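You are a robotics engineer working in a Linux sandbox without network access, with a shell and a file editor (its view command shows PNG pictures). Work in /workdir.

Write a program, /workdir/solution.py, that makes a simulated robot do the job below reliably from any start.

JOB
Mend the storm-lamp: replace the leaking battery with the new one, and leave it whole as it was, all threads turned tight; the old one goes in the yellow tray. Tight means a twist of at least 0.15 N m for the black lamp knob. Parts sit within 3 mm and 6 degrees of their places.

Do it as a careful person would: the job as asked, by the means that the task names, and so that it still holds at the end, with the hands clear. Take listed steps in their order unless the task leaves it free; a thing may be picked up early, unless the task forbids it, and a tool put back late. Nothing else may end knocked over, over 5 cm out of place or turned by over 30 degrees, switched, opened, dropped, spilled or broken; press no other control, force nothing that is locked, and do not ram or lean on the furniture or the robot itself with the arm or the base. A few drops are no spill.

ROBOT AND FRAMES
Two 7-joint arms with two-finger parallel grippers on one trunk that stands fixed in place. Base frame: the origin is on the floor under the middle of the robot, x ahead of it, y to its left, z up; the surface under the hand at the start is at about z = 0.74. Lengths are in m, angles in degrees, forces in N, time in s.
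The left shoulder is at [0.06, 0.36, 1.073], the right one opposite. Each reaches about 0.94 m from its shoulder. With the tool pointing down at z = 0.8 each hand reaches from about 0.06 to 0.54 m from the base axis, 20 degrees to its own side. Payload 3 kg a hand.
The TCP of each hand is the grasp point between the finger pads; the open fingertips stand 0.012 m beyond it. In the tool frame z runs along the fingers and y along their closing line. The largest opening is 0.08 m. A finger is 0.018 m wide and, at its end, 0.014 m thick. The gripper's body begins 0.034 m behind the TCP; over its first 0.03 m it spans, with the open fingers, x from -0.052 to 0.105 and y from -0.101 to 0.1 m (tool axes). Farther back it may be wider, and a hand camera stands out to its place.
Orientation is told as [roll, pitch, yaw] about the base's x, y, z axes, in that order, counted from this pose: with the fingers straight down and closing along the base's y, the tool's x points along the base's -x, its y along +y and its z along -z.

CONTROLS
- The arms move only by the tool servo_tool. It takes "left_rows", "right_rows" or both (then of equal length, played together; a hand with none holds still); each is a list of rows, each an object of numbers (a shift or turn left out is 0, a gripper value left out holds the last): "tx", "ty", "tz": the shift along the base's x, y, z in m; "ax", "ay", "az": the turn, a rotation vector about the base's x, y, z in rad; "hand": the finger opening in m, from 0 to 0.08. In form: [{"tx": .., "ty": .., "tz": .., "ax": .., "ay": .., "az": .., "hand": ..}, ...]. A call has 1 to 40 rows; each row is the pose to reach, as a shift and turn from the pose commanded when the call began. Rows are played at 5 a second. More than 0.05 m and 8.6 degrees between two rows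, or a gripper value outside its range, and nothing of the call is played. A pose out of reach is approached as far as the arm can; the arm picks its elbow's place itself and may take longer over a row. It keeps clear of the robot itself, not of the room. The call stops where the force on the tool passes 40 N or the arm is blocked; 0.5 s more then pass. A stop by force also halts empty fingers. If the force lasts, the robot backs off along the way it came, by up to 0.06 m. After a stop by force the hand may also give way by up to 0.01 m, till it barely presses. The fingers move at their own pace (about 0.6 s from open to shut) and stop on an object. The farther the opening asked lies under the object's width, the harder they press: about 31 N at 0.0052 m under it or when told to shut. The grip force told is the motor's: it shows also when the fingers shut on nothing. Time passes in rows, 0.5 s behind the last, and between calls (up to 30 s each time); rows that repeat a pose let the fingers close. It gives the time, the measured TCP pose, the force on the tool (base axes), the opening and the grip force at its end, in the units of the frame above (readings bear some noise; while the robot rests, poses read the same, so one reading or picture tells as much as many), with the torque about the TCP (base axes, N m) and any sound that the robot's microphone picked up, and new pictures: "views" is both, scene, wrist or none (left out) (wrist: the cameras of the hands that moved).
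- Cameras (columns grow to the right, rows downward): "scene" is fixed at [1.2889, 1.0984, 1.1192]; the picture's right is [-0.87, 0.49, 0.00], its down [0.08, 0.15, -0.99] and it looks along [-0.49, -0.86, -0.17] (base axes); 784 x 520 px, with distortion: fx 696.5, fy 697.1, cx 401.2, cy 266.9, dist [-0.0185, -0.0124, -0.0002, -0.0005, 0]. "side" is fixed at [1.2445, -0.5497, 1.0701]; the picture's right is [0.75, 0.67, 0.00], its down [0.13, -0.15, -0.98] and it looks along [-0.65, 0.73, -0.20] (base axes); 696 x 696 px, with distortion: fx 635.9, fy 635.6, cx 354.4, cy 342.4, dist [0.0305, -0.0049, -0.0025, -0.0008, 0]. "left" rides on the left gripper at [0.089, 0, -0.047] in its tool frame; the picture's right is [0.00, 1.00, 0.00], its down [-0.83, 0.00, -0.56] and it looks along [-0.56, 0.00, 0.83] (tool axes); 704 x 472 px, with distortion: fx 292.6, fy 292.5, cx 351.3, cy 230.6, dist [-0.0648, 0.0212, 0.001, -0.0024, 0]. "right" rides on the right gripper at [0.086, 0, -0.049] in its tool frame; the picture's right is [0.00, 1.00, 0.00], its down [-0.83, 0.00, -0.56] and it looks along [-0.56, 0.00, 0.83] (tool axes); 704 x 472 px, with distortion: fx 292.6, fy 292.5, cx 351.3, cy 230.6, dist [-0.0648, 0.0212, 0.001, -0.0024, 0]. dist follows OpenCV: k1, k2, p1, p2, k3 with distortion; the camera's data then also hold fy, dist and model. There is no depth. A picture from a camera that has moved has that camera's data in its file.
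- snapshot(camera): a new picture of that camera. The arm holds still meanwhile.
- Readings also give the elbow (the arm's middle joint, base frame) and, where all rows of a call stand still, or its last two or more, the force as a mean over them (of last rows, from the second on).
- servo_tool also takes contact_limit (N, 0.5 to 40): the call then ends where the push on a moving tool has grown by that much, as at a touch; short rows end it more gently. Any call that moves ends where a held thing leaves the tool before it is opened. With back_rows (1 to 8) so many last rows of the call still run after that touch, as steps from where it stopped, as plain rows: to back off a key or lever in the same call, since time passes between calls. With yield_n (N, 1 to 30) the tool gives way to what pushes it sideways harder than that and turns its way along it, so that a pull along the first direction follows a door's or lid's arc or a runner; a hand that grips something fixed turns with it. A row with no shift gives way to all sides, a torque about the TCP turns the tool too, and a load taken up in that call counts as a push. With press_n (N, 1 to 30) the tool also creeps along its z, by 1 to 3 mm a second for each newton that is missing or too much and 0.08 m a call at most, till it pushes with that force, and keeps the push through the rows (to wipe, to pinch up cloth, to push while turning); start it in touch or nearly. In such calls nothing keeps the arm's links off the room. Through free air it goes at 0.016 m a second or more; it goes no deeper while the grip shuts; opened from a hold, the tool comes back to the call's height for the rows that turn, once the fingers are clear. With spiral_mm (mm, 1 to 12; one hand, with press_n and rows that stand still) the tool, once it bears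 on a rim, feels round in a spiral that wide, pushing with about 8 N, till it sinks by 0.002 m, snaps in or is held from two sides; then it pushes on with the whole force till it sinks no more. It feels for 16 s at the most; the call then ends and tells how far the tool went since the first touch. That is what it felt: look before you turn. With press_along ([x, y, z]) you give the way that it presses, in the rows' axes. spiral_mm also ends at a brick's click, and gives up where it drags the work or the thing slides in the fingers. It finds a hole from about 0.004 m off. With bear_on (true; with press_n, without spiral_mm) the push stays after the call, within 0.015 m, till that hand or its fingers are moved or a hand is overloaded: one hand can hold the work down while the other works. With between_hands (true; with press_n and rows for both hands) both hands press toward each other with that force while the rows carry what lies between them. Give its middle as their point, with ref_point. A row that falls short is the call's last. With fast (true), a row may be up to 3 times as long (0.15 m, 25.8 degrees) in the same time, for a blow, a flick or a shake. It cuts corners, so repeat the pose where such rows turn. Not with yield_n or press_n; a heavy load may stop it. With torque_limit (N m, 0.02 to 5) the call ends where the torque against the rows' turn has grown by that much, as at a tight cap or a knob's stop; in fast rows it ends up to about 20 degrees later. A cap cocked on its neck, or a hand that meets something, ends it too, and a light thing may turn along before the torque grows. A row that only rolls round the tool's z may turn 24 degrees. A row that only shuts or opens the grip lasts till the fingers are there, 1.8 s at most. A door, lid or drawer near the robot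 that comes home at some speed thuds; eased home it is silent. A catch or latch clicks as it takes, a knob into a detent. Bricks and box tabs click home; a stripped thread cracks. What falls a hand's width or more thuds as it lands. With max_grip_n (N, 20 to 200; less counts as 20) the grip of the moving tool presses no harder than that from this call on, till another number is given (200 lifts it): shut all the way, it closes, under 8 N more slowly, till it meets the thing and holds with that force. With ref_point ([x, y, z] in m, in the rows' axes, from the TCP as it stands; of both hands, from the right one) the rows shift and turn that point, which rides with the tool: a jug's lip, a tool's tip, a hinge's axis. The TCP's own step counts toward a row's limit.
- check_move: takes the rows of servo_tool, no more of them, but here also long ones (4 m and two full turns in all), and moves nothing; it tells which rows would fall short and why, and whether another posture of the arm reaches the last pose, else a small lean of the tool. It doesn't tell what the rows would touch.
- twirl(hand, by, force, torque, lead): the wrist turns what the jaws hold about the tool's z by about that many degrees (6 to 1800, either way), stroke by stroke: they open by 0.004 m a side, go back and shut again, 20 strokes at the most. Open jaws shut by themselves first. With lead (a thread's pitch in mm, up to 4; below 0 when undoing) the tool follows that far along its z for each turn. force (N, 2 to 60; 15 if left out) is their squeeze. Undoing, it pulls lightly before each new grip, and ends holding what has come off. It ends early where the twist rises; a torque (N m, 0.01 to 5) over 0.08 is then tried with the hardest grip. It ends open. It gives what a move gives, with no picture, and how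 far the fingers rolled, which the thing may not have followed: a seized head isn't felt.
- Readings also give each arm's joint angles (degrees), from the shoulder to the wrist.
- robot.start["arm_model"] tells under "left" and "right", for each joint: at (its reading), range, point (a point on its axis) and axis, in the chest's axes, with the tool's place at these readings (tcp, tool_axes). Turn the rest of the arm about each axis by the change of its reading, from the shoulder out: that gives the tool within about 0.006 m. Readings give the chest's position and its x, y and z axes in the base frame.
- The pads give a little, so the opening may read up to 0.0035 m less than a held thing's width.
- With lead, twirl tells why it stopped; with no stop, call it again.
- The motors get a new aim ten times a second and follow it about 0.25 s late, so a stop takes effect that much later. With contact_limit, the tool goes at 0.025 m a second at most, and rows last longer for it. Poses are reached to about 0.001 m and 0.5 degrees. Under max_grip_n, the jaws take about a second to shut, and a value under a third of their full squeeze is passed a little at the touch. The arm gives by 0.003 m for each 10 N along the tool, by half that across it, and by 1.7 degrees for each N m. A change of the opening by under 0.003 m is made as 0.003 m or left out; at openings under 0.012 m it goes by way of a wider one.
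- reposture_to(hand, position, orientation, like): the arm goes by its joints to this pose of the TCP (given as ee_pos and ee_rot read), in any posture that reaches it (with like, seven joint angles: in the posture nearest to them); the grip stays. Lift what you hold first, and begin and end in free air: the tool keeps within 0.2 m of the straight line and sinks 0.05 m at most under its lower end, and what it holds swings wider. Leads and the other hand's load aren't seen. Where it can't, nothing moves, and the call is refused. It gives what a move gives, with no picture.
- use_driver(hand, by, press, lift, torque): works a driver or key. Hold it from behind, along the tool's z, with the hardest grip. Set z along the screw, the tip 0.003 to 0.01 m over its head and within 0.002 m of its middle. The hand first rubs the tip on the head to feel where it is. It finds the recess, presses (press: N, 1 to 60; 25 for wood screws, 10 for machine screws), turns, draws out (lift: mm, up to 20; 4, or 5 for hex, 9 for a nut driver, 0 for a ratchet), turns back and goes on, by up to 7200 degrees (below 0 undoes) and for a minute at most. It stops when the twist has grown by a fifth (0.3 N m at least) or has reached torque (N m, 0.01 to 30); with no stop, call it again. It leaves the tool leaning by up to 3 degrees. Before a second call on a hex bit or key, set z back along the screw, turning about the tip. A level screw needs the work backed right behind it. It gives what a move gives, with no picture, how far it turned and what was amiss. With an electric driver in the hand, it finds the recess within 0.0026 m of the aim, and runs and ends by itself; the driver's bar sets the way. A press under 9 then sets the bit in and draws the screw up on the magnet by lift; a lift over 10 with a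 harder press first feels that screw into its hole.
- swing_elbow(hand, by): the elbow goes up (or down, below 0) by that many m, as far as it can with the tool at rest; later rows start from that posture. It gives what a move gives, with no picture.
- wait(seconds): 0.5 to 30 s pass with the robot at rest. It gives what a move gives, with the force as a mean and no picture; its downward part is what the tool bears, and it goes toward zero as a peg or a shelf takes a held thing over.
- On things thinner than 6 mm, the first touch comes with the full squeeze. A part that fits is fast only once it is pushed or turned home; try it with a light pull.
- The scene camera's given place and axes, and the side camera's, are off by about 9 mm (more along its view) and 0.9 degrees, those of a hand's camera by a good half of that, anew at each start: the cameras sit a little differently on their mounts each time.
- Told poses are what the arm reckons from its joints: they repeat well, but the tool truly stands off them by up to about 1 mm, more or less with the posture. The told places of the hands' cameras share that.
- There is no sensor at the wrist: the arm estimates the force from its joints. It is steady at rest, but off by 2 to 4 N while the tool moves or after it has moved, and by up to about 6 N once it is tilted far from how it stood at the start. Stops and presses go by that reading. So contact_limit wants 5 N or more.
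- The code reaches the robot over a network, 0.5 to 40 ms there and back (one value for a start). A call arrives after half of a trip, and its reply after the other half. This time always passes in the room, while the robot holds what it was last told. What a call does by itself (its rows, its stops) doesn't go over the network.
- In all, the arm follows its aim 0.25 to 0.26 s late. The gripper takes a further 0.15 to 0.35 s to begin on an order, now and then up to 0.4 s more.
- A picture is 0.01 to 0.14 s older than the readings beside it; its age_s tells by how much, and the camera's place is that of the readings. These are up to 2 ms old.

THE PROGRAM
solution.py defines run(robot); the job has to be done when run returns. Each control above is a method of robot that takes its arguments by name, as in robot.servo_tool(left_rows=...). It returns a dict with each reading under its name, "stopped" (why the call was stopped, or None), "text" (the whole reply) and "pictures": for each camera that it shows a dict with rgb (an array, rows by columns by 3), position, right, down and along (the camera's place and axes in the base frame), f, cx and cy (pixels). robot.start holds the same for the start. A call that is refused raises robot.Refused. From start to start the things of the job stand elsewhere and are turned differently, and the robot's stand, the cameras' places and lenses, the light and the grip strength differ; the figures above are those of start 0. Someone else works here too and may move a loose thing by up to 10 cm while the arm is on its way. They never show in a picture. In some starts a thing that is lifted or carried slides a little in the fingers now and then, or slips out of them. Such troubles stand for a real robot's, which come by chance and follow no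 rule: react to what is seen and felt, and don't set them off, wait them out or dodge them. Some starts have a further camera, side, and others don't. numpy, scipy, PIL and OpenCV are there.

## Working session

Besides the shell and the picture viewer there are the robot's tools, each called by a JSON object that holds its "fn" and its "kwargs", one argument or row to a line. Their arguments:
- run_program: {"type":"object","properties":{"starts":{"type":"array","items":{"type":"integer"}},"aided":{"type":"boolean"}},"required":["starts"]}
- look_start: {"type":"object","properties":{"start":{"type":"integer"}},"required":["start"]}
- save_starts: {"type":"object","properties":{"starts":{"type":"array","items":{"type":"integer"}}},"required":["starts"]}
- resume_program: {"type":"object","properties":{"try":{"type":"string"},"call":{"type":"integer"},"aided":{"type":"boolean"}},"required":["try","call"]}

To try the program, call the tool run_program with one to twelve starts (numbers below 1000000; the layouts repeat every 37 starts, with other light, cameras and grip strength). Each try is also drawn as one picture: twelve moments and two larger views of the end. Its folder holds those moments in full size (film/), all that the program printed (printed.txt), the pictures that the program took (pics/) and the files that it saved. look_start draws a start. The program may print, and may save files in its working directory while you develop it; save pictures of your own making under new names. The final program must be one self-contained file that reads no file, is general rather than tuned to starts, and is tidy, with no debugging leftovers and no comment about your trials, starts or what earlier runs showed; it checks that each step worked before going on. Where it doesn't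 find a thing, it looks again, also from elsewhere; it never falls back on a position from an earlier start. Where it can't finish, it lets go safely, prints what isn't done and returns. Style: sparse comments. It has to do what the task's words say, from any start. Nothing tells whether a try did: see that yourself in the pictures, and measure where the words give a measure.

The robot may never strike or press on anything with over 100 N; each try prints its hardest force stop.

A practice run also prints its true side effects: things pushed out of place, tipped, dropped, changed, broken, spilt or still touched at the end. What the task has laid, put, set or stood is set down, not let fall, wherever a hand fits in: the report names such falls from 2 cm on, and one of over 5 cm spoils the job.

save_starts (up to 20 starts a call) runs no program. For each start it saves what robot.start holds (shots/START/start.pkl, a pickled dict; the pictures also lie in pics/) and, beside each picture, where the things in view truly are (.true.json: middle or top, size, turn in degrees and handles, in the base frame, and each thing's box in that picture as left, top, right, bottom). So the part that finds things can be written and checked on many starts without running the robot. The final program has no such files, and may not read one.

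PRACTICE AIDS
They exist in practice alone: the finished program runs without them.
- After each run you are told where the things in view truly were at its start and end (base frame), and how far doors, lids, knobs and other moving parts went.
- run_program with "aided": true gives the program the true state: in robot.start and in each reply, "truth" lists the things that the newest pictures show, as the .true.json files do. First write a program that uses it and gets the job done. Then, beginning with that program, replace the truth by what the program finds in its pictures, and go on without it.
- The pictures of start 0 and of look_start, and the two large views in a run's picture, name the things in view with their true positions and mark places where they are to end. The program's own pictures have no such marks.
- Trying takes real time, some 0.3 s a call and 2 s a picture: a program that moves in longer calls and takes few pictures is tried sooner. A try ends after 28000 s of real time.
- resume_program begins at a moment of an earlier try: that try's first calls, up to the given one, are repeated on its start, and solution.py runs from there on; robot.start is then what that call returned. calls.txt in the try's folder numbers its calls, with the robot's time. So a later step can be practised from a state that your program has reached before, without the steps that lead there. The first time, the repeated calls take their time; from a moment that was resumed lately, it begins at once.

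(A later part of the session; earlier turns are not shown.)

```bash
cd /workdir; cat src/50_scene.py
```

```text
# ---------------------------------------------------------------- keeping track of things

FIXED = (0, 0, 0, 0, 0, 0)
SLIDING = (0.01, 0.01, 0, 0, 0, 0)
TURNING = (0.01, 0.01, 0, 0, 0, 5)
ROCKING = (0.01, 0.01, 0.004, 8, 8, 5)
LOW_FLOORS = (("base", 0.028), ("base", 0.035), ("board", 0.008), ("tray", TRAY_FLOOR))
CAMERA, CAMERA_AXIS = np.array([0.088, 0, -0.048]), np.array([-0.56, 0, 0.83])
TABLE_AREA = np.array([(0.3, -0.7), (1.15, 0.7)])
# Places, yaws and leans from which a hand sees its half of the table.
SURVEYS = [[((0.66, 0.1, 1.17), -20, 5), ((0.7, 0.42, 1.17), -40, 15), ((0.42, 0.44, 1.2), 0, 0)],
           [((0.5, 0.12, 1.2), 20, 0), ((0.72, 0.25, 1.15), -70, 10), ((0.55, 0.5, 1.2), 30, 10)]]


def around(point, reach):
    return point + [[-reach], [reach]]


class Scene(World):
    """The world as the hands' cameras find it. The stack tells what sits on the lamp's base, and where."""

    def __init__(self, robot):
        super().__init__()
        self.arms = [Arm(robot, side, self) for side in ("left", "right")]
        self.stack = dict(SEATS)

    def use(self, arm):
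        """Let one arm work and the other rest."""
        if arm is not self.arm:
            self.arm.rest()
            self.arm = arm
        return arm

    def closest(self, name):
        return min(self.arms, key=lambda arm: norm(arm.kin.shoulder[:2] - self.bodies[name].xy))

    @property
    def lamp(self):
        return [self.bodies[name] for name in ("base", *self.stack)]

    def group(self, body):
        """The thing with all that moves along with it."""
        return self.lamp if body.name in ("base", *self.stack) else [body]

    def restack(self):
        for name, seat in self.stack.items():
            self.bodies[name].pose = self.bodies["base"].pose @ seat

    def stack_up(self, body):
        self.stack[body.name] = inverse(self.bodies["base"].pose) @ body.pose

    # ---- in given pictures

    def best_fit(self, group, starts, views, reach, least):
        """Fit the group from each start (its first body's pose, a freedom, a weight); keep the best if it is good."""
        scene = self.others(*[body.name for body in group])
        found = []
        for T, freedom, weight in starts:
            copies = [Body(body.name, T @ inverse(group[0].pose) @ body.pose) for body in group]
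            count, share = fit(copies, views, scene, freedom, reach)
            found.append((count * share * weight, share, copies))
        score, share, copies = max(found, key=lambda f: f[0], default=(0, 0, None))
        if score < 8 or share < least:
            return False
        for body, copy in zip(group, copies):
            body.pose = copy.pose
        return True

    def locate(self, body, views, area=None):
        """Find a thing in an area, or about where it was; of the lamp, all that is on its base."""
        known, group = area is None, self.group(body)
        first, key = group[0], max(group, key=lambda b: (b.shape.radius > 0.04, b.pose[2, 3]))
        seat, stands = inverse(first.pose) @ key.pose, tilt(first.pose) < 45
        rest = upright(0, 0, heading(first.pose)) @ seat if stands else first.pose
        cell = np.clip(key.shape.radius / 10, 0.002 if known else 0.004, 0.008)
        scene = self.others(*[part.name for part in group])
        found = candidates(key.name, shifted(rest, -rest[:3, 3] * [1, 1, 0]), views, scene,
                           around(body.xy, 0.13) if known else area, cell, 1 if body.name == "leaflet" else 3)
        poses = [T @ inverse(seat) for T in found]
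        freedom = SLIDING if group[-1].shape.rims and stands else TURNING
        starts = [(T, freedom, 1) for T in poses]
        if known:
            poses.append(first.pose)
            starts.append((first.pose, SLIDING if group[-1].name == "pocket" else freedom, 1.15))
        if first.name == "new battery" and stands and "board" in self.bodies:
            rocked = [pose((0, 0, 0.005), rot(axis, by)) for axis in "xy" for by in (15, -15)]
            for T in poses:
                if self.bodies["board"].distance(T[:3, 3]) < 0.03:
                    T = upright(*T[:2, 3], heading(T))
                    starts += [(raised(T, 0.008), TURNING, 1)] + [(T @ R, ROCKING, 0.85) for R in rocked]
        faint = len(views) > 2 or first.name == "globe" or first.name == "base" and key.name == "hood"
        return self.best_fit(group, starts, views, 14 if known else 8, 0.3 if faint else 0.42)

    def locate_fallen(self, body, views, area):
        """Find a loose thing in an area however it lies: on the table, on something low, or on its seat."""
        floors = [(0, area, self.others(body.name))]
        floors += [(z, around(low.xy, 0.05), []) for name, z in LOW_FLOORS for low in self.others()
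                   if low.name == name and np.all((low.xy > area[0]) & (low.xy < area[1]))]
        cell = np.clip(body.shape.radius / 10, 0.002 if np.ptp(area, axis=0).max() < 0.5 else 0.004, 0.008)
        seat = self.bodies["base"].pose @ self.seat(body.name)
        poses = [(seat, 1.15)]
        for rest, (z, where, scene) in itertools.product(body.shape.rests, floors):
            found = candidates(body.name, raised(rest, TABLE + z), views, scene, where, cell, 20)
            poses += [(T, 1) for T in found if self.has_room(body, T)][:3]
        starts = [(T, TURNING, weight) for T, weight in poses]
        starts += [(T, ROCKING, 0.85 * weight) for T, weight in poses if self.may_lean(body, T)]
        if not self.best_fit([body], starts, views, 12, 0.3):
            return False
        if self.may_lean(body, body.pose):
            middle = apply(body.pose, body.shape.height / 2 * UP)
            rocked = [twist(np.r_[0, 0, 0, 0.3 * axis], middle) @ body.pose for axis in circle(6)]
            self.best_fit([body], [(body.pose, FIXED, 1)] + [(T, ROCKING, 0.85) for T in rocked], views, 12, 0.3)
        shift, angle = (0.02, 20) if body.name in SEATS else (0.004, 8)
        if apart(body.pose, seat) < shift and tilt(body.pose) < angle:
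            self.stack_up(body)
        if body.name == "new battery":
            self.read_print(body, views)
        return True

    def has_room(self, body, T):
        """Whether a thing's core would be clear of all but the lamp."""
        middle = body.shape.height / 2 * UP
        room = self.distance(apply(T, middle[None]), ("table", body.name, "base", *self.stack))[0]
        return room + body.shape.distance(middle) > -0.004

    def may_lean(self, body, T):
        return self.distance(apply(T, body.shape.skin), ("table", body.name)).min() < 0.008

    def seat(self, name):
        """Where a loose part rests on the base; the knob, before it is screwed on."""
        if name in SEATS:
            return raised(SEATS[name], THREAD if name == "knob" else 0)
        return self.stack.get("pocket", POCKET)

    def confirm(self, body, view):
        """Whether a thing still stands where it was last seen."""
        group = self.group(body)
        return self.best_fit(group, [(group[0].pose, (0.001, 0.001, 0, 0, 0, 0), 1)], [view], 8, 0.28)

    def discover(self, name, views):
        """Look for a thing anywhere on the table, and keep it if it is there."""
        fresh = {name: pose(), **(self.stack if name == "base" else {})}
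        self.bodies.update({n: Body(n, upright(0, 0) @ seat) for n, seat in fresh.items()})
        if self.locate(self.bodies[name], views, TABLE_AREA):
            return True
        for n in fresh:
            del self.bodies[n]
        return False

    def check_hold(self, arm, view):
        """See how the held thing sits in the fingers; tell how far it has slid down."""
        body, across = arm.held, arm.pose[:3, 1]
        axes = np.column_stack([np.cross(across, UP), across, UP])
        found = []
        for slide, reach in ((0, 5), (0, 14), (0.007, 14), (0.014, 14), (0.021, 14), (0.028, 14)):
            copy = Body(body.name, raised(body.pose, -slide))
            count, share = fit([copy], [view], self.others(body.name), (0.003, 0.0007, 0.003, 0.7, 3, 0), reach, axes)
            aside = norm((apply(copy.pose, body.local(arm.pose[:3, 3])) - arm.pose[:3, 3])[:2])
            likely = (0.85 if slide else 1) * np.exp(-(aside / 0.01) ** 2)
            found.append((share * np.sqrt(count) * likely, share, copy.pose))
        _, share, T = max(found, key=lambda f: f[0])
        if share < 0.4:
            return 0.0
        slide, body.pose, arm.in_hand = body.pose[2, 3] - T[2, 3], T, inverse(arm.pose) @ T
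        return slide

    def read_print(self, battery, views):
        """Turn a battery's frame so that the print is on top and reads along x, which points outward in the pocket."""
        flips = [battery.pose] + [battery.pose @ battery.shape.half_turn(axis) for axis in "zxy"]
        scores = [max(print_match(Body(battery.name, T), view) for view in views) for T in flips]
        if max(scores) > 0.6:
            battery.pose = flips[np.argmax(scores)]
        elif len(views) > 1 and max(scores) < 0.45 and tilt(battery.pose) < 45:
            battery.pose = flips[2]

    def find_pocket(self, view):
        """Find on which side of the rod the old battery stands."""
        base, battery = self.bodies["base"], Body("old battery", self.bodies["base"].pose)
        scores = {}
        for yaw in range(0, 360, 6):
            battery.pose = base.pose @ turned(pose(), yaw) @ POCKET
            found = view.edges(battery, self.others(), 2)
            scores[yaw] = np.minimum(found[4].sum(1), 1).sum() if found else 0
        likely = sorted(scores, key=scores.get)[-6:]
        if not self.best_fit([battery], [(base.pose @ turned(pose(), yaw) @ POCKET, (0.001, 0.001, 0, 0, 0, 3), 1)
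                                         for yaw in likely], [view], 5, 0.42):
            return False
        for name in ("pocket", "old battery"):
            self.bodies[name] = Body(name, battery.pose)
            self.stack[name] = turned(pose(), heading(battery.pose) - heading(base.pose)) @ POCKET
        self.restack()
        return True

    def knob_lift(self, view):
        """Find the lamp anew, and tell how far the knob stands over its seat."""
        knob = self.bodies["knob"]
        if not self.locate(knob, [view]):
            raise Trouble("the lamp is not under the hand")
        fit([knob], [view], self.others(), (0, 0, 0.004, 0, 0, 0), 8)
        self.stack_up(knob)
        return self.stack["knob"][2, 3] - SEATS["knob"][2, 3]

    def lamp_rise(self, view, lift):
        """How far the lamp has come along with a lift of the hand."""
        found = []
        for z in (0, lift):
            copies = [Body(body.name, raised(body.pose, z)) for body in self.lamp]
            found.append((fit(copies, [view], self.others(), (0.001, 0.001, 0.003, 0, 0, 0), 6), copies[0].pose[2, 3]))
        return max(found)[1] - TABLE

    # ---- with new pictures

    def survey(self, places):
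        """Pictures of the whole table."""
        views = []
        for arm in [self.arm] if self.arm.held else sorted(self.arms, key=lambda arm: arm is not self.arm):
            for (x, y, z), yaw, lean in places:
                self.use(arm).travel([pose((x, y * arm.outward, z), tool(yaw * arm.outward, lean))])
                views.append(arm.look())
        return views

    def find(self, name, views):
        """Find a thing for the first time, if need be in further pictures, which are added to the views."""
        if not self.discover(name, views):
            views += self.survey(SURVEYS[1])
            if not self.discover(name, views):
                raise Trouble(f"the {name} is not to be seen")

    def look_around(self, point):
        """Pictures of a point on the table from above and from three sides, as far as the arm gets there."""
        arm, views, point = self.arm, [], np.r_[point, TABLE]
        inward = unit((arm.kin.shoulder - point) * [1, 1, 0])
        for way in (UP, *(UP + 0.65 * rot("z", side) @ inward for side in (110, 0, -110))):
            options = []
            for yaw, lean, height in itertools.product(range(0, 360, 30), (0, 25), (0.24, 0.33)):
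                R = tool(yaw, lean)
                aim = -unit(way) @ R @ CAMERA_AXIS
                if aim > 0.85:
                    T = pose(point + height * way - R @ CAMERA, R)
                    options.append((arm.cost([T]) + 2 * height - aim, T))
            cost, T = min(options, key=lambda option: option[0])
            if cost < np.inf:
                arm.travel([T])
                views.append(arm.look())
        return views

    def search(self, body):
        """Find a thing that is not where it was: near there, or else anywhere on the table."""
        arm = self.arm
        locate = self.locate_fallen if len(body.shape.rests) > 1 and body.name not in self.stack else self.locate
        for places in (None, *SURVEYS):
            if places is None or locate(body, self.survey(places), TABLE_AREA):
                self.use(arm if arm.held or places is None else self.closest(body.name))
                views = self.look_around(body.xy)
                if views and locate(body, views, around(body.xy, 0.2)):
                    self.use(arm)
                    return
        raise Trouble(f"the {body.name} is not to be seen")

    def track(self, body, view):
        """Bring a thing's pose up to date; tell how far it had moved, or infinity if the hand left to find it."""
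        before = body.pose
        if self.locate(body, [view]):
            return apart(before, body.pose)
        self.arm.rise_to(max(TABLE + 0.13, self.arm.pose[2, 3] + 0.03))
        self.search(body)
        return np.inf
```

```bash
cd /workdir; head -c 29000 src/60_job.py
```

```text
# ---------------------------------------------------------------- grips and places

# rest: how the thing stands on its place when it is put down with this grip. sequel: a grip to leave room for there.
Grip = namedtuple("Grip", "pose width force cost rest sequel", defaults=[np.eye(4), None])
# The height at which a thing is taken, its widths there, and the squeeze.
HANDLES = {"knob": (0.017, [0.028], 200), "hood": (0.0338, [0.03], 200), "globe": (0.06, [0.058], 20),
           "housing": (0.076, [0.024], 200), "base": (0.168, [0.006], 200),
           "old battery": (0.021, [0.04, 0.026], 200), "new battery": (0.021, [0.04, 0.026], 200)}
ALL_ROUND = range(-180, 180, 10)
END_GRIPS = [Grip(pose(0.017 * UP, rot("z", yaw) @ rot("x", side) @ tool(0)), 0.034, 200, 0)
             for yaw in ALL_ROUND for side in (90, -90)]
# How low the hand can go over the table, and how far it can lean there.
LOWEST_GRIP, LEANS = 0.018, (-31, 50)
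AS_IT_LIES = 3


def grips_on(name, leans):
    height, widths, force = HANDLES[name]
    step, cheapness = (15, 60) if len(widths) == 1 else (90, 200)
    return [Grip(pose(height * UP, tool(yaw, lean)), width, force, abs(lean - leans[0]) / cheapness)
            for lean in leans for yaw, width in zip(range(0, 360, step), itertools.cycle(widths))]


def depths(body, at, width):
    """Poses from at backward in which the pads hold a thing, while fingers and palm stay off it."""
    half = width / 2 + 0.003
    fingers = itertools.product((0.009, -0.009), (half, -half), np.arange(-4, 3) * 0.006, [0])
    spheres = np.vstack([HAND_SPHERES, list(fingers)])
    for back in (0, 0.004, 0.009, 0.014):
        T = at @ pose(-back * UP)
        if back and body.distance(apply(T, np.array([0, 0.3 * width, 0.007]))) > -0.001:
            break
        if np.all(body.distance(apply(T, spheres[:, :3])) > spheres[:, 3]):
            yield back, T


def righting_grips(body):
    """Grips from above on a thing however it lies.

    A turn about the closing line stands it up, or nearer to that; failing that, it is moved as it lies.
    """
    shape, grips, lowest = body.shape, [], max(body.foot, TABLE) + LOWEST_GRIP
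    ends = [pose()] + [shape.half_turn("x")] * (body.name in ("globe", "old battery"))
    for end, grip in itertools.product(ends, grips_on(body.name, ALL_ROUND) + END_GRIPS * bool(shape.boxes)):
        at, own = body.pose @ end @ grip.pose, lean_of(grip.pose)
        if abs(at[2, 1]) > 0.5 or not -50 < lean_of(at) < 56:
            continue
        slant = np.clip(own, *LEANS) - own
        if abs(slant) < max(23, tilt(body.pose @ end) - 70) and abs(grip.pose[2, 1]) < 0.5:
            rest, cost = shape.lying(rotmat(np.radians(slant) * grip.pose[:3, 1]) @ end[:3, :3]), abs(slant) / 50
        else:
            rest, cost = shape.lying(body.pose[:3, :3]), AS_IT_LIES
        for back, T in depths(body, raised(at, max(lowest - at[2, 3], 0)), grip.width):
            held = inverse(body.pose) @ T
            grips.append(grip._replace(pose=held, cost=cost + 40 * back + abs(lean_of(at)) / 150 + abs(at[2, 1]),
                                       rest=raised(rest, max(LOWEST_GRIP - (rest @ held)[2, 3], 0))))
    best = min(grips, key=lambda grip: grip.cost + 9 * (lean_of(body.pose @ grip.pose) < LEANS[0]), default=None)
    return [grip._replace(sequel=best) if grip.cost >= AS_IT_LIES else grip for grip in grips]


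TOP_GRIPS = grips_on("new battery", [0, 15, -15, 30, -30, 45])
POCKET_GRIP = Grip(pose((0.003, 0, 0.026), tool(180, -35)), 0.04, 200, 0)
# Grips that keep the hand off the rod.
GRIPS = {"knob": grips_on("knob", [0, 8, -8, 24]), "hood": grips_on("hood", [0, 12, -12]),
         "globe": grips_on("globe", [38]), "housing": grips_on("housing", [38]), "base": grips_on("base", [0, 8, -8]),
         "old battery": [POCKET_GRIP], "new battery": [POCKET_GRIP]}
# How far a held part stays over the rod, and from how far back the camera sees the lamp past it.
OVER_ROD = {"knob": (0.012, 0.0), "hood": (0.012, 0.04), "globe": (0.025, 0.05), "housing": (0.025, 0.09)}
NUDGES = ([pose()] * 3 + [pose(p) for p in 0.0015 * circle(4)] + [turned(pose(), yaw) for yaw in (3, -3)]
          + [pose(p) for p in 0.003 * circle(6)])


class Place(namedtuple("Place", "T support rise back sweep cost", defaults=[None, 0.06, 0.0, 0, 0.0])):
    """Where a thing stands. The hand comes from back behind it, sinks by rise, and may then roll by sweep."""

    @property
    def pose(self):
        return self.support.pose @ self.T if self.support else self.T

    def line(self, grip):
        at = self.pose @ grip
        above = shifted(at, self.rise * unit(UP - at[2, 1] * at[:3, 1]))
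        rolled = [turned(at, self.sweep * k / 3) for k in (1, 2, 3) if self.sweep]
        return [shifted(above, -self.back * unit(at[:3, 0] * [1, 1, 0])), above, at] + rolled


class Handler:
    """Takes things and puts them down."""

    def __init__(self, robot):
        self.scene = Scene(robot)
        self.things, self.stack = self.scene.bodies, self.scene.stack

    def on_lamp(self, name, T, cost=0.0):
        """The place of a part that sits at T on the base."""
        if name in OVER_ROD:
            over, back = OVER_ROD[name]
            return Place(T, self.things["base"], max(ROD_TOP + over - T[2, 3], 0.019), back, cost=cost)
        rise, back = (0.04, 0) if name == "base" else (0.1, -0.045)
        return Place(T, self.things["base"], rise, back, cost=cost)

    def place_of(self, name, sweep=0):
        if name not in ("base", *self.stack):
            return Place(pose(), self.things[name])
        return self.on_lamp(name, self.stack.get(name, pose()), -abs(sweep) / 400)._replace(sweep=sweep)

    def is_lamp(self, place):
        return place.support is self.things["base"]

    def skip(self, name, place):
        return ("table", name, "base", *self.stack) if self.is_lamp(place) else ("table", name)

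    def effort(self, arm, name, place, grip):
        return place.cost + arm.cost(place.line(grip.pose), self.skip(name, place), min(grip.width + FINGER_ROOM, 0.08))

    def best_place(self, arm, name, grip, places, most=np.inf):
        """The least effort below most with which a gripped thing goes on one of the places, and that place."""
        choice = None
        for tried, place in enumerate(sorted(places, key=lambda place: place.cost)):
            if place.cost + 0.15 + 0.002 * tried >= most:
                break
            place = place._replace(T=place.T @ grip.rest)
            effort = self.effort(arm, name, place, grip)
            if effort < most and grip.sequel:
                effort += self.effort(arm, name, place, grip.sequel) - place.cost
            if effort < most:
                most, choice = effort, place
        return most, choice

    def plan(self, arm, name, grips, places=None, sweeps=(0,)):
        """The best grip, the way to take the thing with it, and the best of the places to put it."""
        picks, least = [], np.inf
        ways = itertools.product(grips, [self.place_of(name, sweep) for sweep in sweeps])
        for grip, here in sorted(ways, key=lambda way: way[0].cost + way[1].cost):
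            if places is not None or grip.cost + here.cost + 0.1 < least:
                picks.append((grip.cost + self.effort(arm, name, here, grip), grip, here))
                least = min(least, picks[-1][0])
        picks = sorted((pick for pick in picks if pick[0] < np.inf), key=lambda pick: pick[0])
        if picks and places is None:
            return (*picks[0][1:], None)
        best, choice = np.inf, None
        for rank, (spent, grip, here) in enumerate(picks):
            effort, there = self.best_place(arm, name, grip, places[:20000 // len(picks)], best - spent - 0.02 * rank)
            if there:
                best, choice = spent + effort, (grip, here, there)
        if choice is None:
            raise Trouble(f"the {arm.side} arm can't move the {name} where it has to go",
                          None if name in ("base", *self.stack) else self.things[name])
        return choice

    def seize(self, name, grips, places=lambda: None, sweeps=(0,)):
        """Shut the fingers on a thing; tell the grip, the way back from it and the place chosen for it.

        With no grips given, the thing is taken however it lies.
        """
        arm, body = self.scene.arm, self.things[name]
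        for attempt in range(6):
            grip, here, there = self.plan(arm, name, grips or righting_grips(body), places(), sweeps)
            opening = min(grip.width + FINGER_ROOM, 0.08)
            arm.set_fingers(opening)
            arm.travel(here.line(grip.pose), self.skip(name, here), opening)
            before, view = body.pose, arm.look()
            moved = self.scene.track(body, view)
            if name == "new battery" and name not in self.stack:
                self.scene.read_print(body, [view])
            if grips and tilt(body.pose) > 30:
                break
            if moved > 0.015 or askew(before, body.pose) > 10:
                continue
            _, above, at = here.line(grip.pose)[:3]
            arm.glide(above)
            if arm.feel_way(at) and (self.scene.confirm(body, arm.look()) or attempt and moved < 0.002):
                arm.feel_way(here.pose @ grip.pose)
                if arm.grasp(grip.width, grip.force):
                    return grip, here, there
                arm.set_fingers(opening)
            self.withdraw(here)
        raise Trouble(f"the {name} could not be gripped", None if name in ("base", *self.stack) else body)

    def withdraw(self, place):
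        """Leave a place by the way that leads to it."""
        arm = self.scene.arm
        back, above, _ = Place(arm.pose, None, place.rise, place.back).line(pose())
        if not arm.feel_way(above, limit=12) and apart(arm.pose, above) > 0.006:
            raise Trouble(f"the {arm.side} hand is caught on its way up")
        if place.back < 0:
            arm.glide(back)

    def lift(self, body, grip, place):
        """Lift a gripped thing clear; put it down again if it sticks, brings the lamp along or slides far."""
        arm, start, stood = self.scene.arm, self.scene.arm.pose, body.pose
        seat = self.stack.pop(body.name, None)
        arm.hold(body, grip)
        try:
            if seat is not None and body.name in ("knob", "old battery"):
                arm.feel_way(raised(start, 0.008), 0.002, limit=15)
                if arm.touching or self.scene.lamp_rise(arm.look(), 0.007) > 0.003:
                    raise Trouble(f"the {body.name} does not come off")
            self.withdraw(place._replace(rise=start[2, 3] + place.rise - arm.pose[2, 3]))
            slide = self.scene.check_hold(arm, arm.look())
            if slide > 0.01 and (seat is None or body.name == "globe"):
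                raise Trouble(f"the {body.name} slides in the fingers")
        except Trouble:
            if arm.held:
                arm.feel_way(start, 0.002)
                arm.release()
                body.pose = stood
                if seat is not None:
                    self.stack[body.name] = seat
            raise
        if slide > 0.004:
            arm.rise_to(arm.pose[2, 3] + slide)

    def way_to(self, place, nudge=np.eye(4)):
        """The held thing's way to a place: on the lamp as it sits in the hand, elsewhere only raised by its slide."""
        arm = self.scene.arm
        if self.is_lamp(place):
            return place.line(nudge @ inverse(arm.in_hand))
        meant, actual = (Body(arm.held.name, T) for T in (place.pose, place.pose @ arm.grip.pose @ arm.in_hand))
        return [raised(T, max(meant.foot - actual.foot, 0)) for T in place.line(arm.grip.pose)]

    def lower(self, place):
        """Bring the held thing down on its place, feeling for it and trying again beside a miss."""
        arm, body = self.scene.arm, self.scene.arm.held
        for nudge in NUDGES if self.is_lamp(place) else NUDGES[:3]:
            arm.travel(self.way_to(place), self.skip(body.name, place))
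            view = arm.look()
            slide = self.scene.check_hold(arm, view)
            if place.support and self.scene.track(place.support, view) > 0.015:
                continue
            if slide > 0.004:
                arm.rise_to(arm.pose[2, 3] + slide)
            _, above, at = self.way_to(place, nudge)[:3]
            arm.glide(above)
            if arm.feel_way(raised(at, 0.012)):
                arm.feel_way(raised(at, -0.001), 0.002)
            if arm.pose[2, 3] - at[2, 3] < (0.003 if self.is_lamp(place) else 0.008):
                return
            self.withdraw(place._replace(rise=above[2, 3] - arm.pose[2, 3]))
        self.scene.shun(place.pose[:2, 3])
        raise Trouble(f"the {body.name} does not go into its place")

    def put(self, place):
        arm, body = self.scene.arm, self.scene.arm.held
        self.lower(place)
        arm.release()
        body.pose = place.pose
        if self.is_lamp(place):
            self.scene.stack_up(body)
        self.withdraw(place)
        if tilt(body.pose) > 1:
            self.scene.search(body)
        else:
            self.scene.track(body, arm.look())

    def transfer(self, arm, name, grips, places):
        self.scene.use(arm)
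        grip, here, there = self.seize(name, grips, places)
        self.lift(self.things[name], grip, here)
        self.put(there)


# ---------------------------------------------------------------- the job

MOST_TURNS, LEAST_TWIST, TWIST_NOISE = 14, 0.17, 0.1
SWEEPS = (270, 180, 120)
TRIES = 6


class Job(Handler):
    def __init__(self, robot):
        super().__init__(robot)
        self.start = robot.start
        self.near = self.astray = None
        self.reserved = np.zeros((0, 4))

    # ---- where things go meanwhile

    def table_places(self, name, arms, reserved=()):
        spots, cost = self.scene.free_spots(self.things[name], reserved)
        reach = np.max([norm(spots[:, :2] - arm.kin.shoulder[:2]) for arm in arms], 0)
        cost += 0.8 * norm(spots[:, :2] - self.things["base"].xy) + 3 * np.maximum(reach - 0.7, 0)
        return [Place(pose(spots[i], rot("z", yaw)), cost=cost[i])
                for i in np.argsort(cost)[:150] for yaw in range(0, 360, 45)]

    def parking(self, name):
        return self.table_places(name, [self.near, self.scene.arm], self.reserved if name in SEATS else ())

    def choose_bench(self, name, *ends):
        """A place where a battery changes from the pocket's grip to one from above that serves the ends, or back."""
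        arms = [self.near, *map(self.scene.closest, ends)]
        best, bench = np.inf, None
        for tried, place in enumerate(self.table_places(name, arms)):
            if place.cost + 0.4 + 0.001 * tried >= best:
                break
            total = self.effort(self.near, name, place, POCKET_GRIP)
            for arm in dict.fromkeys(arms):
                least = np.inf
                for grip in TOP_GRIPS:
                    if total + grip.cost < best and grip.cost + 0.2 < least:
                        least = min(least, grip.cost + self.effort(arm, name, place, grip) - place.cost)
                total += least
            if total < best:
                best, bench = total, place
        if bench is None:
            raise Trouble("there is no room on the table to hand the batteries over")
        return bench

    def pocket(self, turn=0):
        return self.on_lamp("old battery", turned(pose(), turn) @ self.scene.seat("old battery"))

    def pocket_turn(self):
        """By how much the base had best be turned for the hand to get at the pocket."""
        costs = {yaw: self.effort(self.near, "old battery", self.pocket(yaw), POCKET_GRIP) for yaw in ALL_ROUND}
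        return min(costs, key=lambda yaw: 0.4 * (yaw != 0) * ("pocket" in self.stack) + abs(yaw) / 2000
                   + np.mean([min(costs[wrap(yaw + slip)], 2) for slip in (-10, 0, 0, 10)]) + costs[yaw] / 2)

    def reserve_room(self):
        """Note where the hands will be for the batteries, so that no part is parked there."""
        parts = {name: self.things.pop(name) for name in self.stack}
        try:
            pocket, bench = self.pocket(self.pocket_turn()), self.choose_bench("new battery", "new battery", "tray")
        finally:
            self.things.update(parts)
        hand = self.near.hand_spheres(0.062)
        hands = [np.column_stack([apply(T, hand[:, :3]), hand[:, 3] + 0.025])
                 for place in (pocket, bench) for T in place.line(POCKET_GRIP.pose)]
        spots = (bench.pose[:2, 3], self.things["tray"].xy, self.things["new battery"].xy)
        self.reserved = np.vstack(hands + [(*xy, TABLE + 0.09, 0.125) for xy in spots])

    # ---- the knob

    def stroke(self, degrees, step, press, **options):
        """The hand presses down as it turns, or the lamp would turn along or rock."""
        self.scene.arm.roll(degrees, step, press_n=press, press_along=[0, 0, -1], **options)
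        return self.scene.arm.torque[2]

    def wind_back(self, grip, sweep, axis):
        """Let go of the knob, roll back and grip it anew; tell how far it stands over its seat.

        The hand keeps to its axis while the knob is near it, so that the lamp doesn't wander.
        """
        arm = self.scene.arm
        arm.set_fingers(grip.width + FINGER_ROOM)
        arm.roll(-sweep)
        lift = self.scene.knob_lift(arm.look())
        target = apply(self.things["knob"].pose, grip.pose[:3, 3])
        off = axis - target[:2]
        target[:2] += unit(off) * min(norm(off), 0.003)
        arm.glide(pose(target, tool(heading(arm.pose), lean_of(grip.pose))))
        if not arm.grasp(grip.width):
            raise Trouble("the knob is not between the fingers")
        return lift

    def unscrew(self):
        self.scene.use(self.near)
        grip, here, _ = self.seize("knob", GRIPS["knob"], sweeps=SWEEPS)
        axis, lifts = self.things["knob"].xy, [0.0]
        for count in itertools.count(1):
            if lifts[-1] < PITCH / 2:
                self.stroke(here.sweep, 8, min(15 + 5 * count, 30))
            else:
                self.stroke(here.sweep, 15, 10)
            turns = count * here.sweep / 360
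            if turns > THREAD / PITCH + 0.3 and lifts[-1] > THREAD - PITCH or turns > MOST_TURNS:
                break
            lifts.append(self.wind_back(grip, here.sweep, axis))
        self.near.release()
        self.near.rise_to(self.things["knob"].pose[2, 3] + 0.042)

    def twist_home(self, sweep, loose):
        """Turn the knob on in short steps; tell whether it got tight. Twists read while it ran free go into loose."""
        rising = []
        while sweep < -2 or rising and sweep < 12:
            step = -3 if rising else -12
            rising.append(self.stroke(step, 4, 20))
            sweep -= step
            twist = np.mean(rising[-9:]) - np.median(loose)
            if twist < LEAST_TWIST:
                loose += rising
                rising = []
            elif len(rising) > 4 and twist > LEAST_TWIST + 2.4 * TWIST_NOISE / np.sqrt(len(rising[-9:])):
                return True
        return False

    def tighten(self):
        arm = self.scene.use(self.near)
        grip, here, _ = self.seize("knob", GRIPS["knob"], sweeps=[-sweep for sweep in SWEEPS])
        axis, lift, loose = self.things["knob"].xy, self.stack["knob"][2, 3] - SEATS["knob"][2, 3], [0.0]
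        for count in range(1, MOST_TURNS * 360 // -here.sweep):
            start = heading(arm.pose)
            if min(lift, THREAD + PITCH * (count * here.sweep / 360 + 1.5)) > (1.1 - here.sweep / 360) * PITCH:
                loose.append(self.stroke(here.sweep, 15, 20, torque_limit=0.5))
            elif self.twist_home(here.sweep, loose):
                arm.release()
                arm.rise_to(self.things["knob"].pose[2, 3] + 0.042)
                if self.scene.knob_lift(arm.look()) > 0.003:
                    raise Trouble("the knob is tight before it is down")
                return
            lift = self.wind_back(grip, 30 - (start - heading(arm.pose) + 30) % 360, axis)
        raise Trouble("the knob does not get tight")

    # ---- the steps; each may be begun anew

    def take_stock(self):
        scene = self.scene
        views = [View(self.start["pictures"][arm.side], arm) for arm in scene.arms if self.near is None]
        for arm in scene.arms:
            arm.glide(raised(arm.pose, max(1.15 - arm.pose[2, 3], 0.002)), 0.045)
        first, scene.arm = sorted(scene.arms, key=lambda arm: abs(arm.pose[1, 3]))
        self.near = scene.use(first)
        views += scene.survey(SURVEYS[0])
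        scene.find("base", views)
        scene.find("leaflet", views)
        scene.floor = TABLE + 0.15
        near = self.near = scene.use(scene.closest("base"))
        grip, here, _ = self.plan(near, "knob", GRIPS["knob"], sweeps=SWEEPS)
        for part in (1, 0.5, 0):
            near.travel([near.eased(raised(turned(here.pose @ grip.pose, part * here.sweep), 0.05))])
            views.append(near.look())
        for arm in sorted(scene.arms, key=lambda arm: arm is not near):
            own = [view for view in views if view.arm is arm]
            for reach in (30, 6) if arm is near else (12,):
                fit(scene.lamp, own, [], SLIDING if arm is near else FIXED, reach, calibrate=True)
            arm.doubt = 0.002
        scene.locate(self.things["leaflet"], views)
        scene.find("tray", views)
        scene.discover("board", views)
        scene.find("new battery", views)
        map_table(scene, views)
        self.reserve_room()

    def take_off(self, name):
        if name == "knob" and name in self.stack:
            self.unscrew()
        if name in self.stack:
            self.transfer(self.near, name, GRIPS[name], partial(self.parking, name))

    def turn_base(self, goal):
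        arm, base = self.scene.use(self.near), self.things["base"]
        for _ in range(5):
            by = wrap(goal - heading(base.pose))
            if abs(by) < 4:
                return
            _, here, _ = self.seize("base", GRIPS["base"], sweeps=(by, by / 2))
            start = arm.pose
            arm.feel_way(raised(start, 0.004), 0.002, limit=15)
            arm.roll(here.sweep, 8)
            arm.feel_way(raised(arm.pose, -0.0045), 0.002, limit=12)
            base.pose = turned(base.pose, heading(arm.pose) - heading(start))
            self.scene.restack()
            arm.release()
            self.withdraw(here)
            self.scene.track(base, arm.look())
        raise Trouble("the base could not be turned")

    def open_pocket(self):
        arm, base = self.scene.use(self.near), self.things["base"]
        for side in range(4):
            if "pocket" in self.stack:
                return self.turn_base(heading(base.pose) + self.pocket_turn())
            options = [pose(base.pose[:3, 3] + 0.23 * UP, tool(yaw + 15 * side, 20)) for yaw in range(0, 360, 60)]
            arm.travel([min(options, key=lambda T: arm.cost([T]))])
            view = arm.look()
            if self.scene.track(base, view) < np.inf:
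                self.scene.find_pocket(view)
        raise Trouble("the old battery is not to be seen")

    def to_bench(self, name, *ends):
        bench = self.choose_bench(name, name, *ends)
        if name in self.stack:
            self.transfer(self.near, name, [POCKET_GRIP], lambda: [bench])
        else:
            self.transfer(self.scene.closest(name), name, TOP_GRIPS,
                          lambda: [Place(turned(bench.pose, yaw), cost=abs(yaw) / 100) for yaw in range(-180, 180, 15)])

    def discard(self):
        name, tray = "old battery", self.things["tray"]
        self.to_bench(name, "tray")
        self.transfer(self.scene.closest("tray"), name, TOP_GRIPS,
                      lambda: [Place(pose(TRAY_FLOOR * UP, rot("z", yaw)), tray) for yaw in range(0, 360, 15)])
        if norm(self.things[name].xy - tray.xy) > 0.03:
            raise Trouble("the old battery is not in the tray", self.things[name])

    def insert(self):
        name = "new battery"
        if name in self.stack:
            return
        for _ in range(3):
            self.to_bench(name)
            if self.effort(self.near, name, self.place_of(name), POCKET_GRIP) < 0.8:
                break
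        self.transfer(self.near, name, [POCKET_GRIP], lambda: [self.pocket()])

    def mount(self, name):
        if name not in self.stack:
            seats = [self.on_lamp(name, turned(self.scene.seat(name), yaw), 1.0 * (yaw != 0 and name != "knob"))
                     for yaw in range(0, 360, 30)]
            self.transfer(self.near, name, GRIPS[name], lambda: seats)

    def steps(self):
        return [("finding the things", self.take_stock),
                *((f"taking the {name} off", partial(self.take_off, name)) for name in reversed(SEATS)),
                ("getting at the old battery", self.open_pocket),
                ("putting the old battery in the tray", self.discard),
                ("putting the new battery in", self.insert),
                ("turning the base back", partial(self.turn_base, 0)),
                *((f"putting the {name} back", partial(self.mount, name)) for name in SEATS),
                ("tightening the knob", self.tighten),
                ("taking the hands away", self.rest)]

    def rest(self):
        for arm in (self.scene.arm, *self.scene.arms):
            arm.rest()

    # ---- after trouble

    def free_hand(self):
        """Stand what the hand holds on the table, and get the hand clear."""
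        arm = self.scene.arm
        if not arm.held:
            return arm.back_off()
        name = arm.held.name
        _, place = self.best_place(arm, name, arm.grip, self.parking(name))
        if place is None:
            raise Trouble(f"there is no room for the {name}")
        self.put(place)

    def make_room(self, body):
        """Move the nearest parked part well away from a thing."""
        parked = {name: norm(self.things[name].xy - body.xy) for name in SEATS if name not in (body.name, *self.stack)}
        name = min(parked, key=parked.get, default=None)
        if parked.get(name, np.inf) > 0.25:
            raise Trouble(f"there is no way to grip the {body.name}", body)
        self.reserved = np.vstack([self.reserved, (*body.xy, TABLE, 0.22)])
        self.transfer(self.near, name, GRIPS[name], partial(self.parking, name))

    def stow(self, body):
        """Find a thing and stand it upright on a new free place, a quarter turn at a time."""
        name = body.name
        self.scene.use(self.scene.closest(name))
        self.scene.search(body)
        for _ in range(5):
            here, grips = self.place_of(name), GRIPS[name] if name in self.stack else None
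            costs = dict.fromkeys(self.scene.arms, np.inf)
            for arm, grip in itertools.product(costs, grips or righting_grips(body)):
                cost = grip.cost + self.effort(arm, name, here, grip) + 0.5 * (arm is not self.near)
                costs[arm] = min(costs[arm], cost)
            if min(costs.values()) == np.inf:
                self.make_room(body)
                continue
            self.scene.shun(body.xy)
            self.transfer(min(costs, key=costs.get), name, grips, partial(self.parking, name))
            if tilt(body.pose) < 10:
                body.pose = upright(*body.xy, heading(body.pose))
                return
        raise Trouble(f"the {name} could not be stood up", body)

    def insist(self, step):
        """Do a step; after trouble, put things right and begin it anew."""
        for attempt in range(TRIES):
            try:
                if attempt:
                    self.free_hand()
                if self.astray:
                    self.stow(self.astray)
                    self.astray = None
                return step()
            except Trouble as trouble:
                if attempt == TRIES - 1:
                    raise
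                self.astray = trouble.body or self.astray

    def give_up(self):
        arm = self.scene.arm
        with suppress(Exception):
            self.free_hand()
        with suppress(Exception):
            if arm.held:
                arm.feel_way(raised(arm.pose, TABLE - arm.held.foot))
                arm.release()
            arm.back_off()
            self.rest()


def run(robot):
    job = Job(robot)
    steps = job.steps()
    for done, (_, step) in enumerate(steps):
        try:
            job.insist(step)
        except Exception as trouble:
            job.give_up()
            print(f"Stopped because {trouble}. Not done: {', '.join(title for title, _ in steps[done:])}.")
            return
    print("The lamp is whole and tight with the new battery in it; the old one is in the tray.")
```

```bash
cd /workdir; tail -c +29001 src/60_job.py
```

```text
(no output)
```

```bash
cd /workdir/dev; cat fl.py; cat ed.py; ls ../runs | tail -40
```

```text
"""fl.py run name last_shot [n]: locate_fallen on logged views"""
from vlib import *
def fl(run,name,last,n=3,show=True):
    g=logshots(run); V=[g(i) for i in range(last-n+1,last+1)]; s=scene_of(V[-1]); s.stack.pop(name,None); b=s.bodies[name]; t=[v.truth[name] for v in V if name in v.truth][-1]
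    G=vars(sys.modules['vlib']); f0=G['fit']; L=[]
    def f(bs,*a,**k): q=f0(bs,*a,**k); L.append((round(float(q[0])),round(float(q[1]),2),round(float(tilt(bs[0].pose))))); return q
    G['fit']=f; t0=time.time(); ok=s.locate_fallen(b,V,around(b.xy,.2)); G['fit']=f0
    print(run,name,ok,(apply(b.pose,t['size'][2]/2*UP)-t['centre'])*1000,'tilt %.0f/%d'%(tilt(b.pose),t['tilt']),name in s.stack,sorted(L,key=lambda f:-f[0]*f[1])[:5],len(L),'%.1fs'%(time.time()-t0))
    return [overlay(v,[b],s.others(name),3,300) for v in V],s,b
if __name__=='__main__': sheet(fl(sys.argv[1],sys.argv[2],*map(int,sys.argv[3:]))[0],3)
G,M,A,V,S,J,H=['/workdir/'+f for f in ('src/10_geometry.py','src/20_model.py','src/30_arm.py','src/40_vision.py','src/50_scene.py','src/60_job.py','dev/h_log.py')]
def sub(f,a,b):
    s=open(f).read(); assert s.count(a)==1,(f,a,s.count(a)); open(f,'w').write(s.replace(a,b))
def cut(f,a,b,new):
    s=open(f).read(); i=s.index(a); j=s.index(b,i) if b else len(s); open(f,'w').write(s[:i]+new+s[j:])
040_start161
040_start162
040_start163
040_start164
040_start165
040_start166
040_start167
040_start168
041_start169
041_start170
041_start171
041_start172
041_start173
041_start174
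041_start175
041_start176
042_start200
042_start201
042_start202
042_start203
042_start204
042_start205
042_start206
042_start207
042_start208
042_start209
042_start210
042_start211
043_start212
043_start213
043_start214
043_start215
043_start216
043_start217
043_start218
043_start219
043_start220
043_start221
043_start222
043_start223
```

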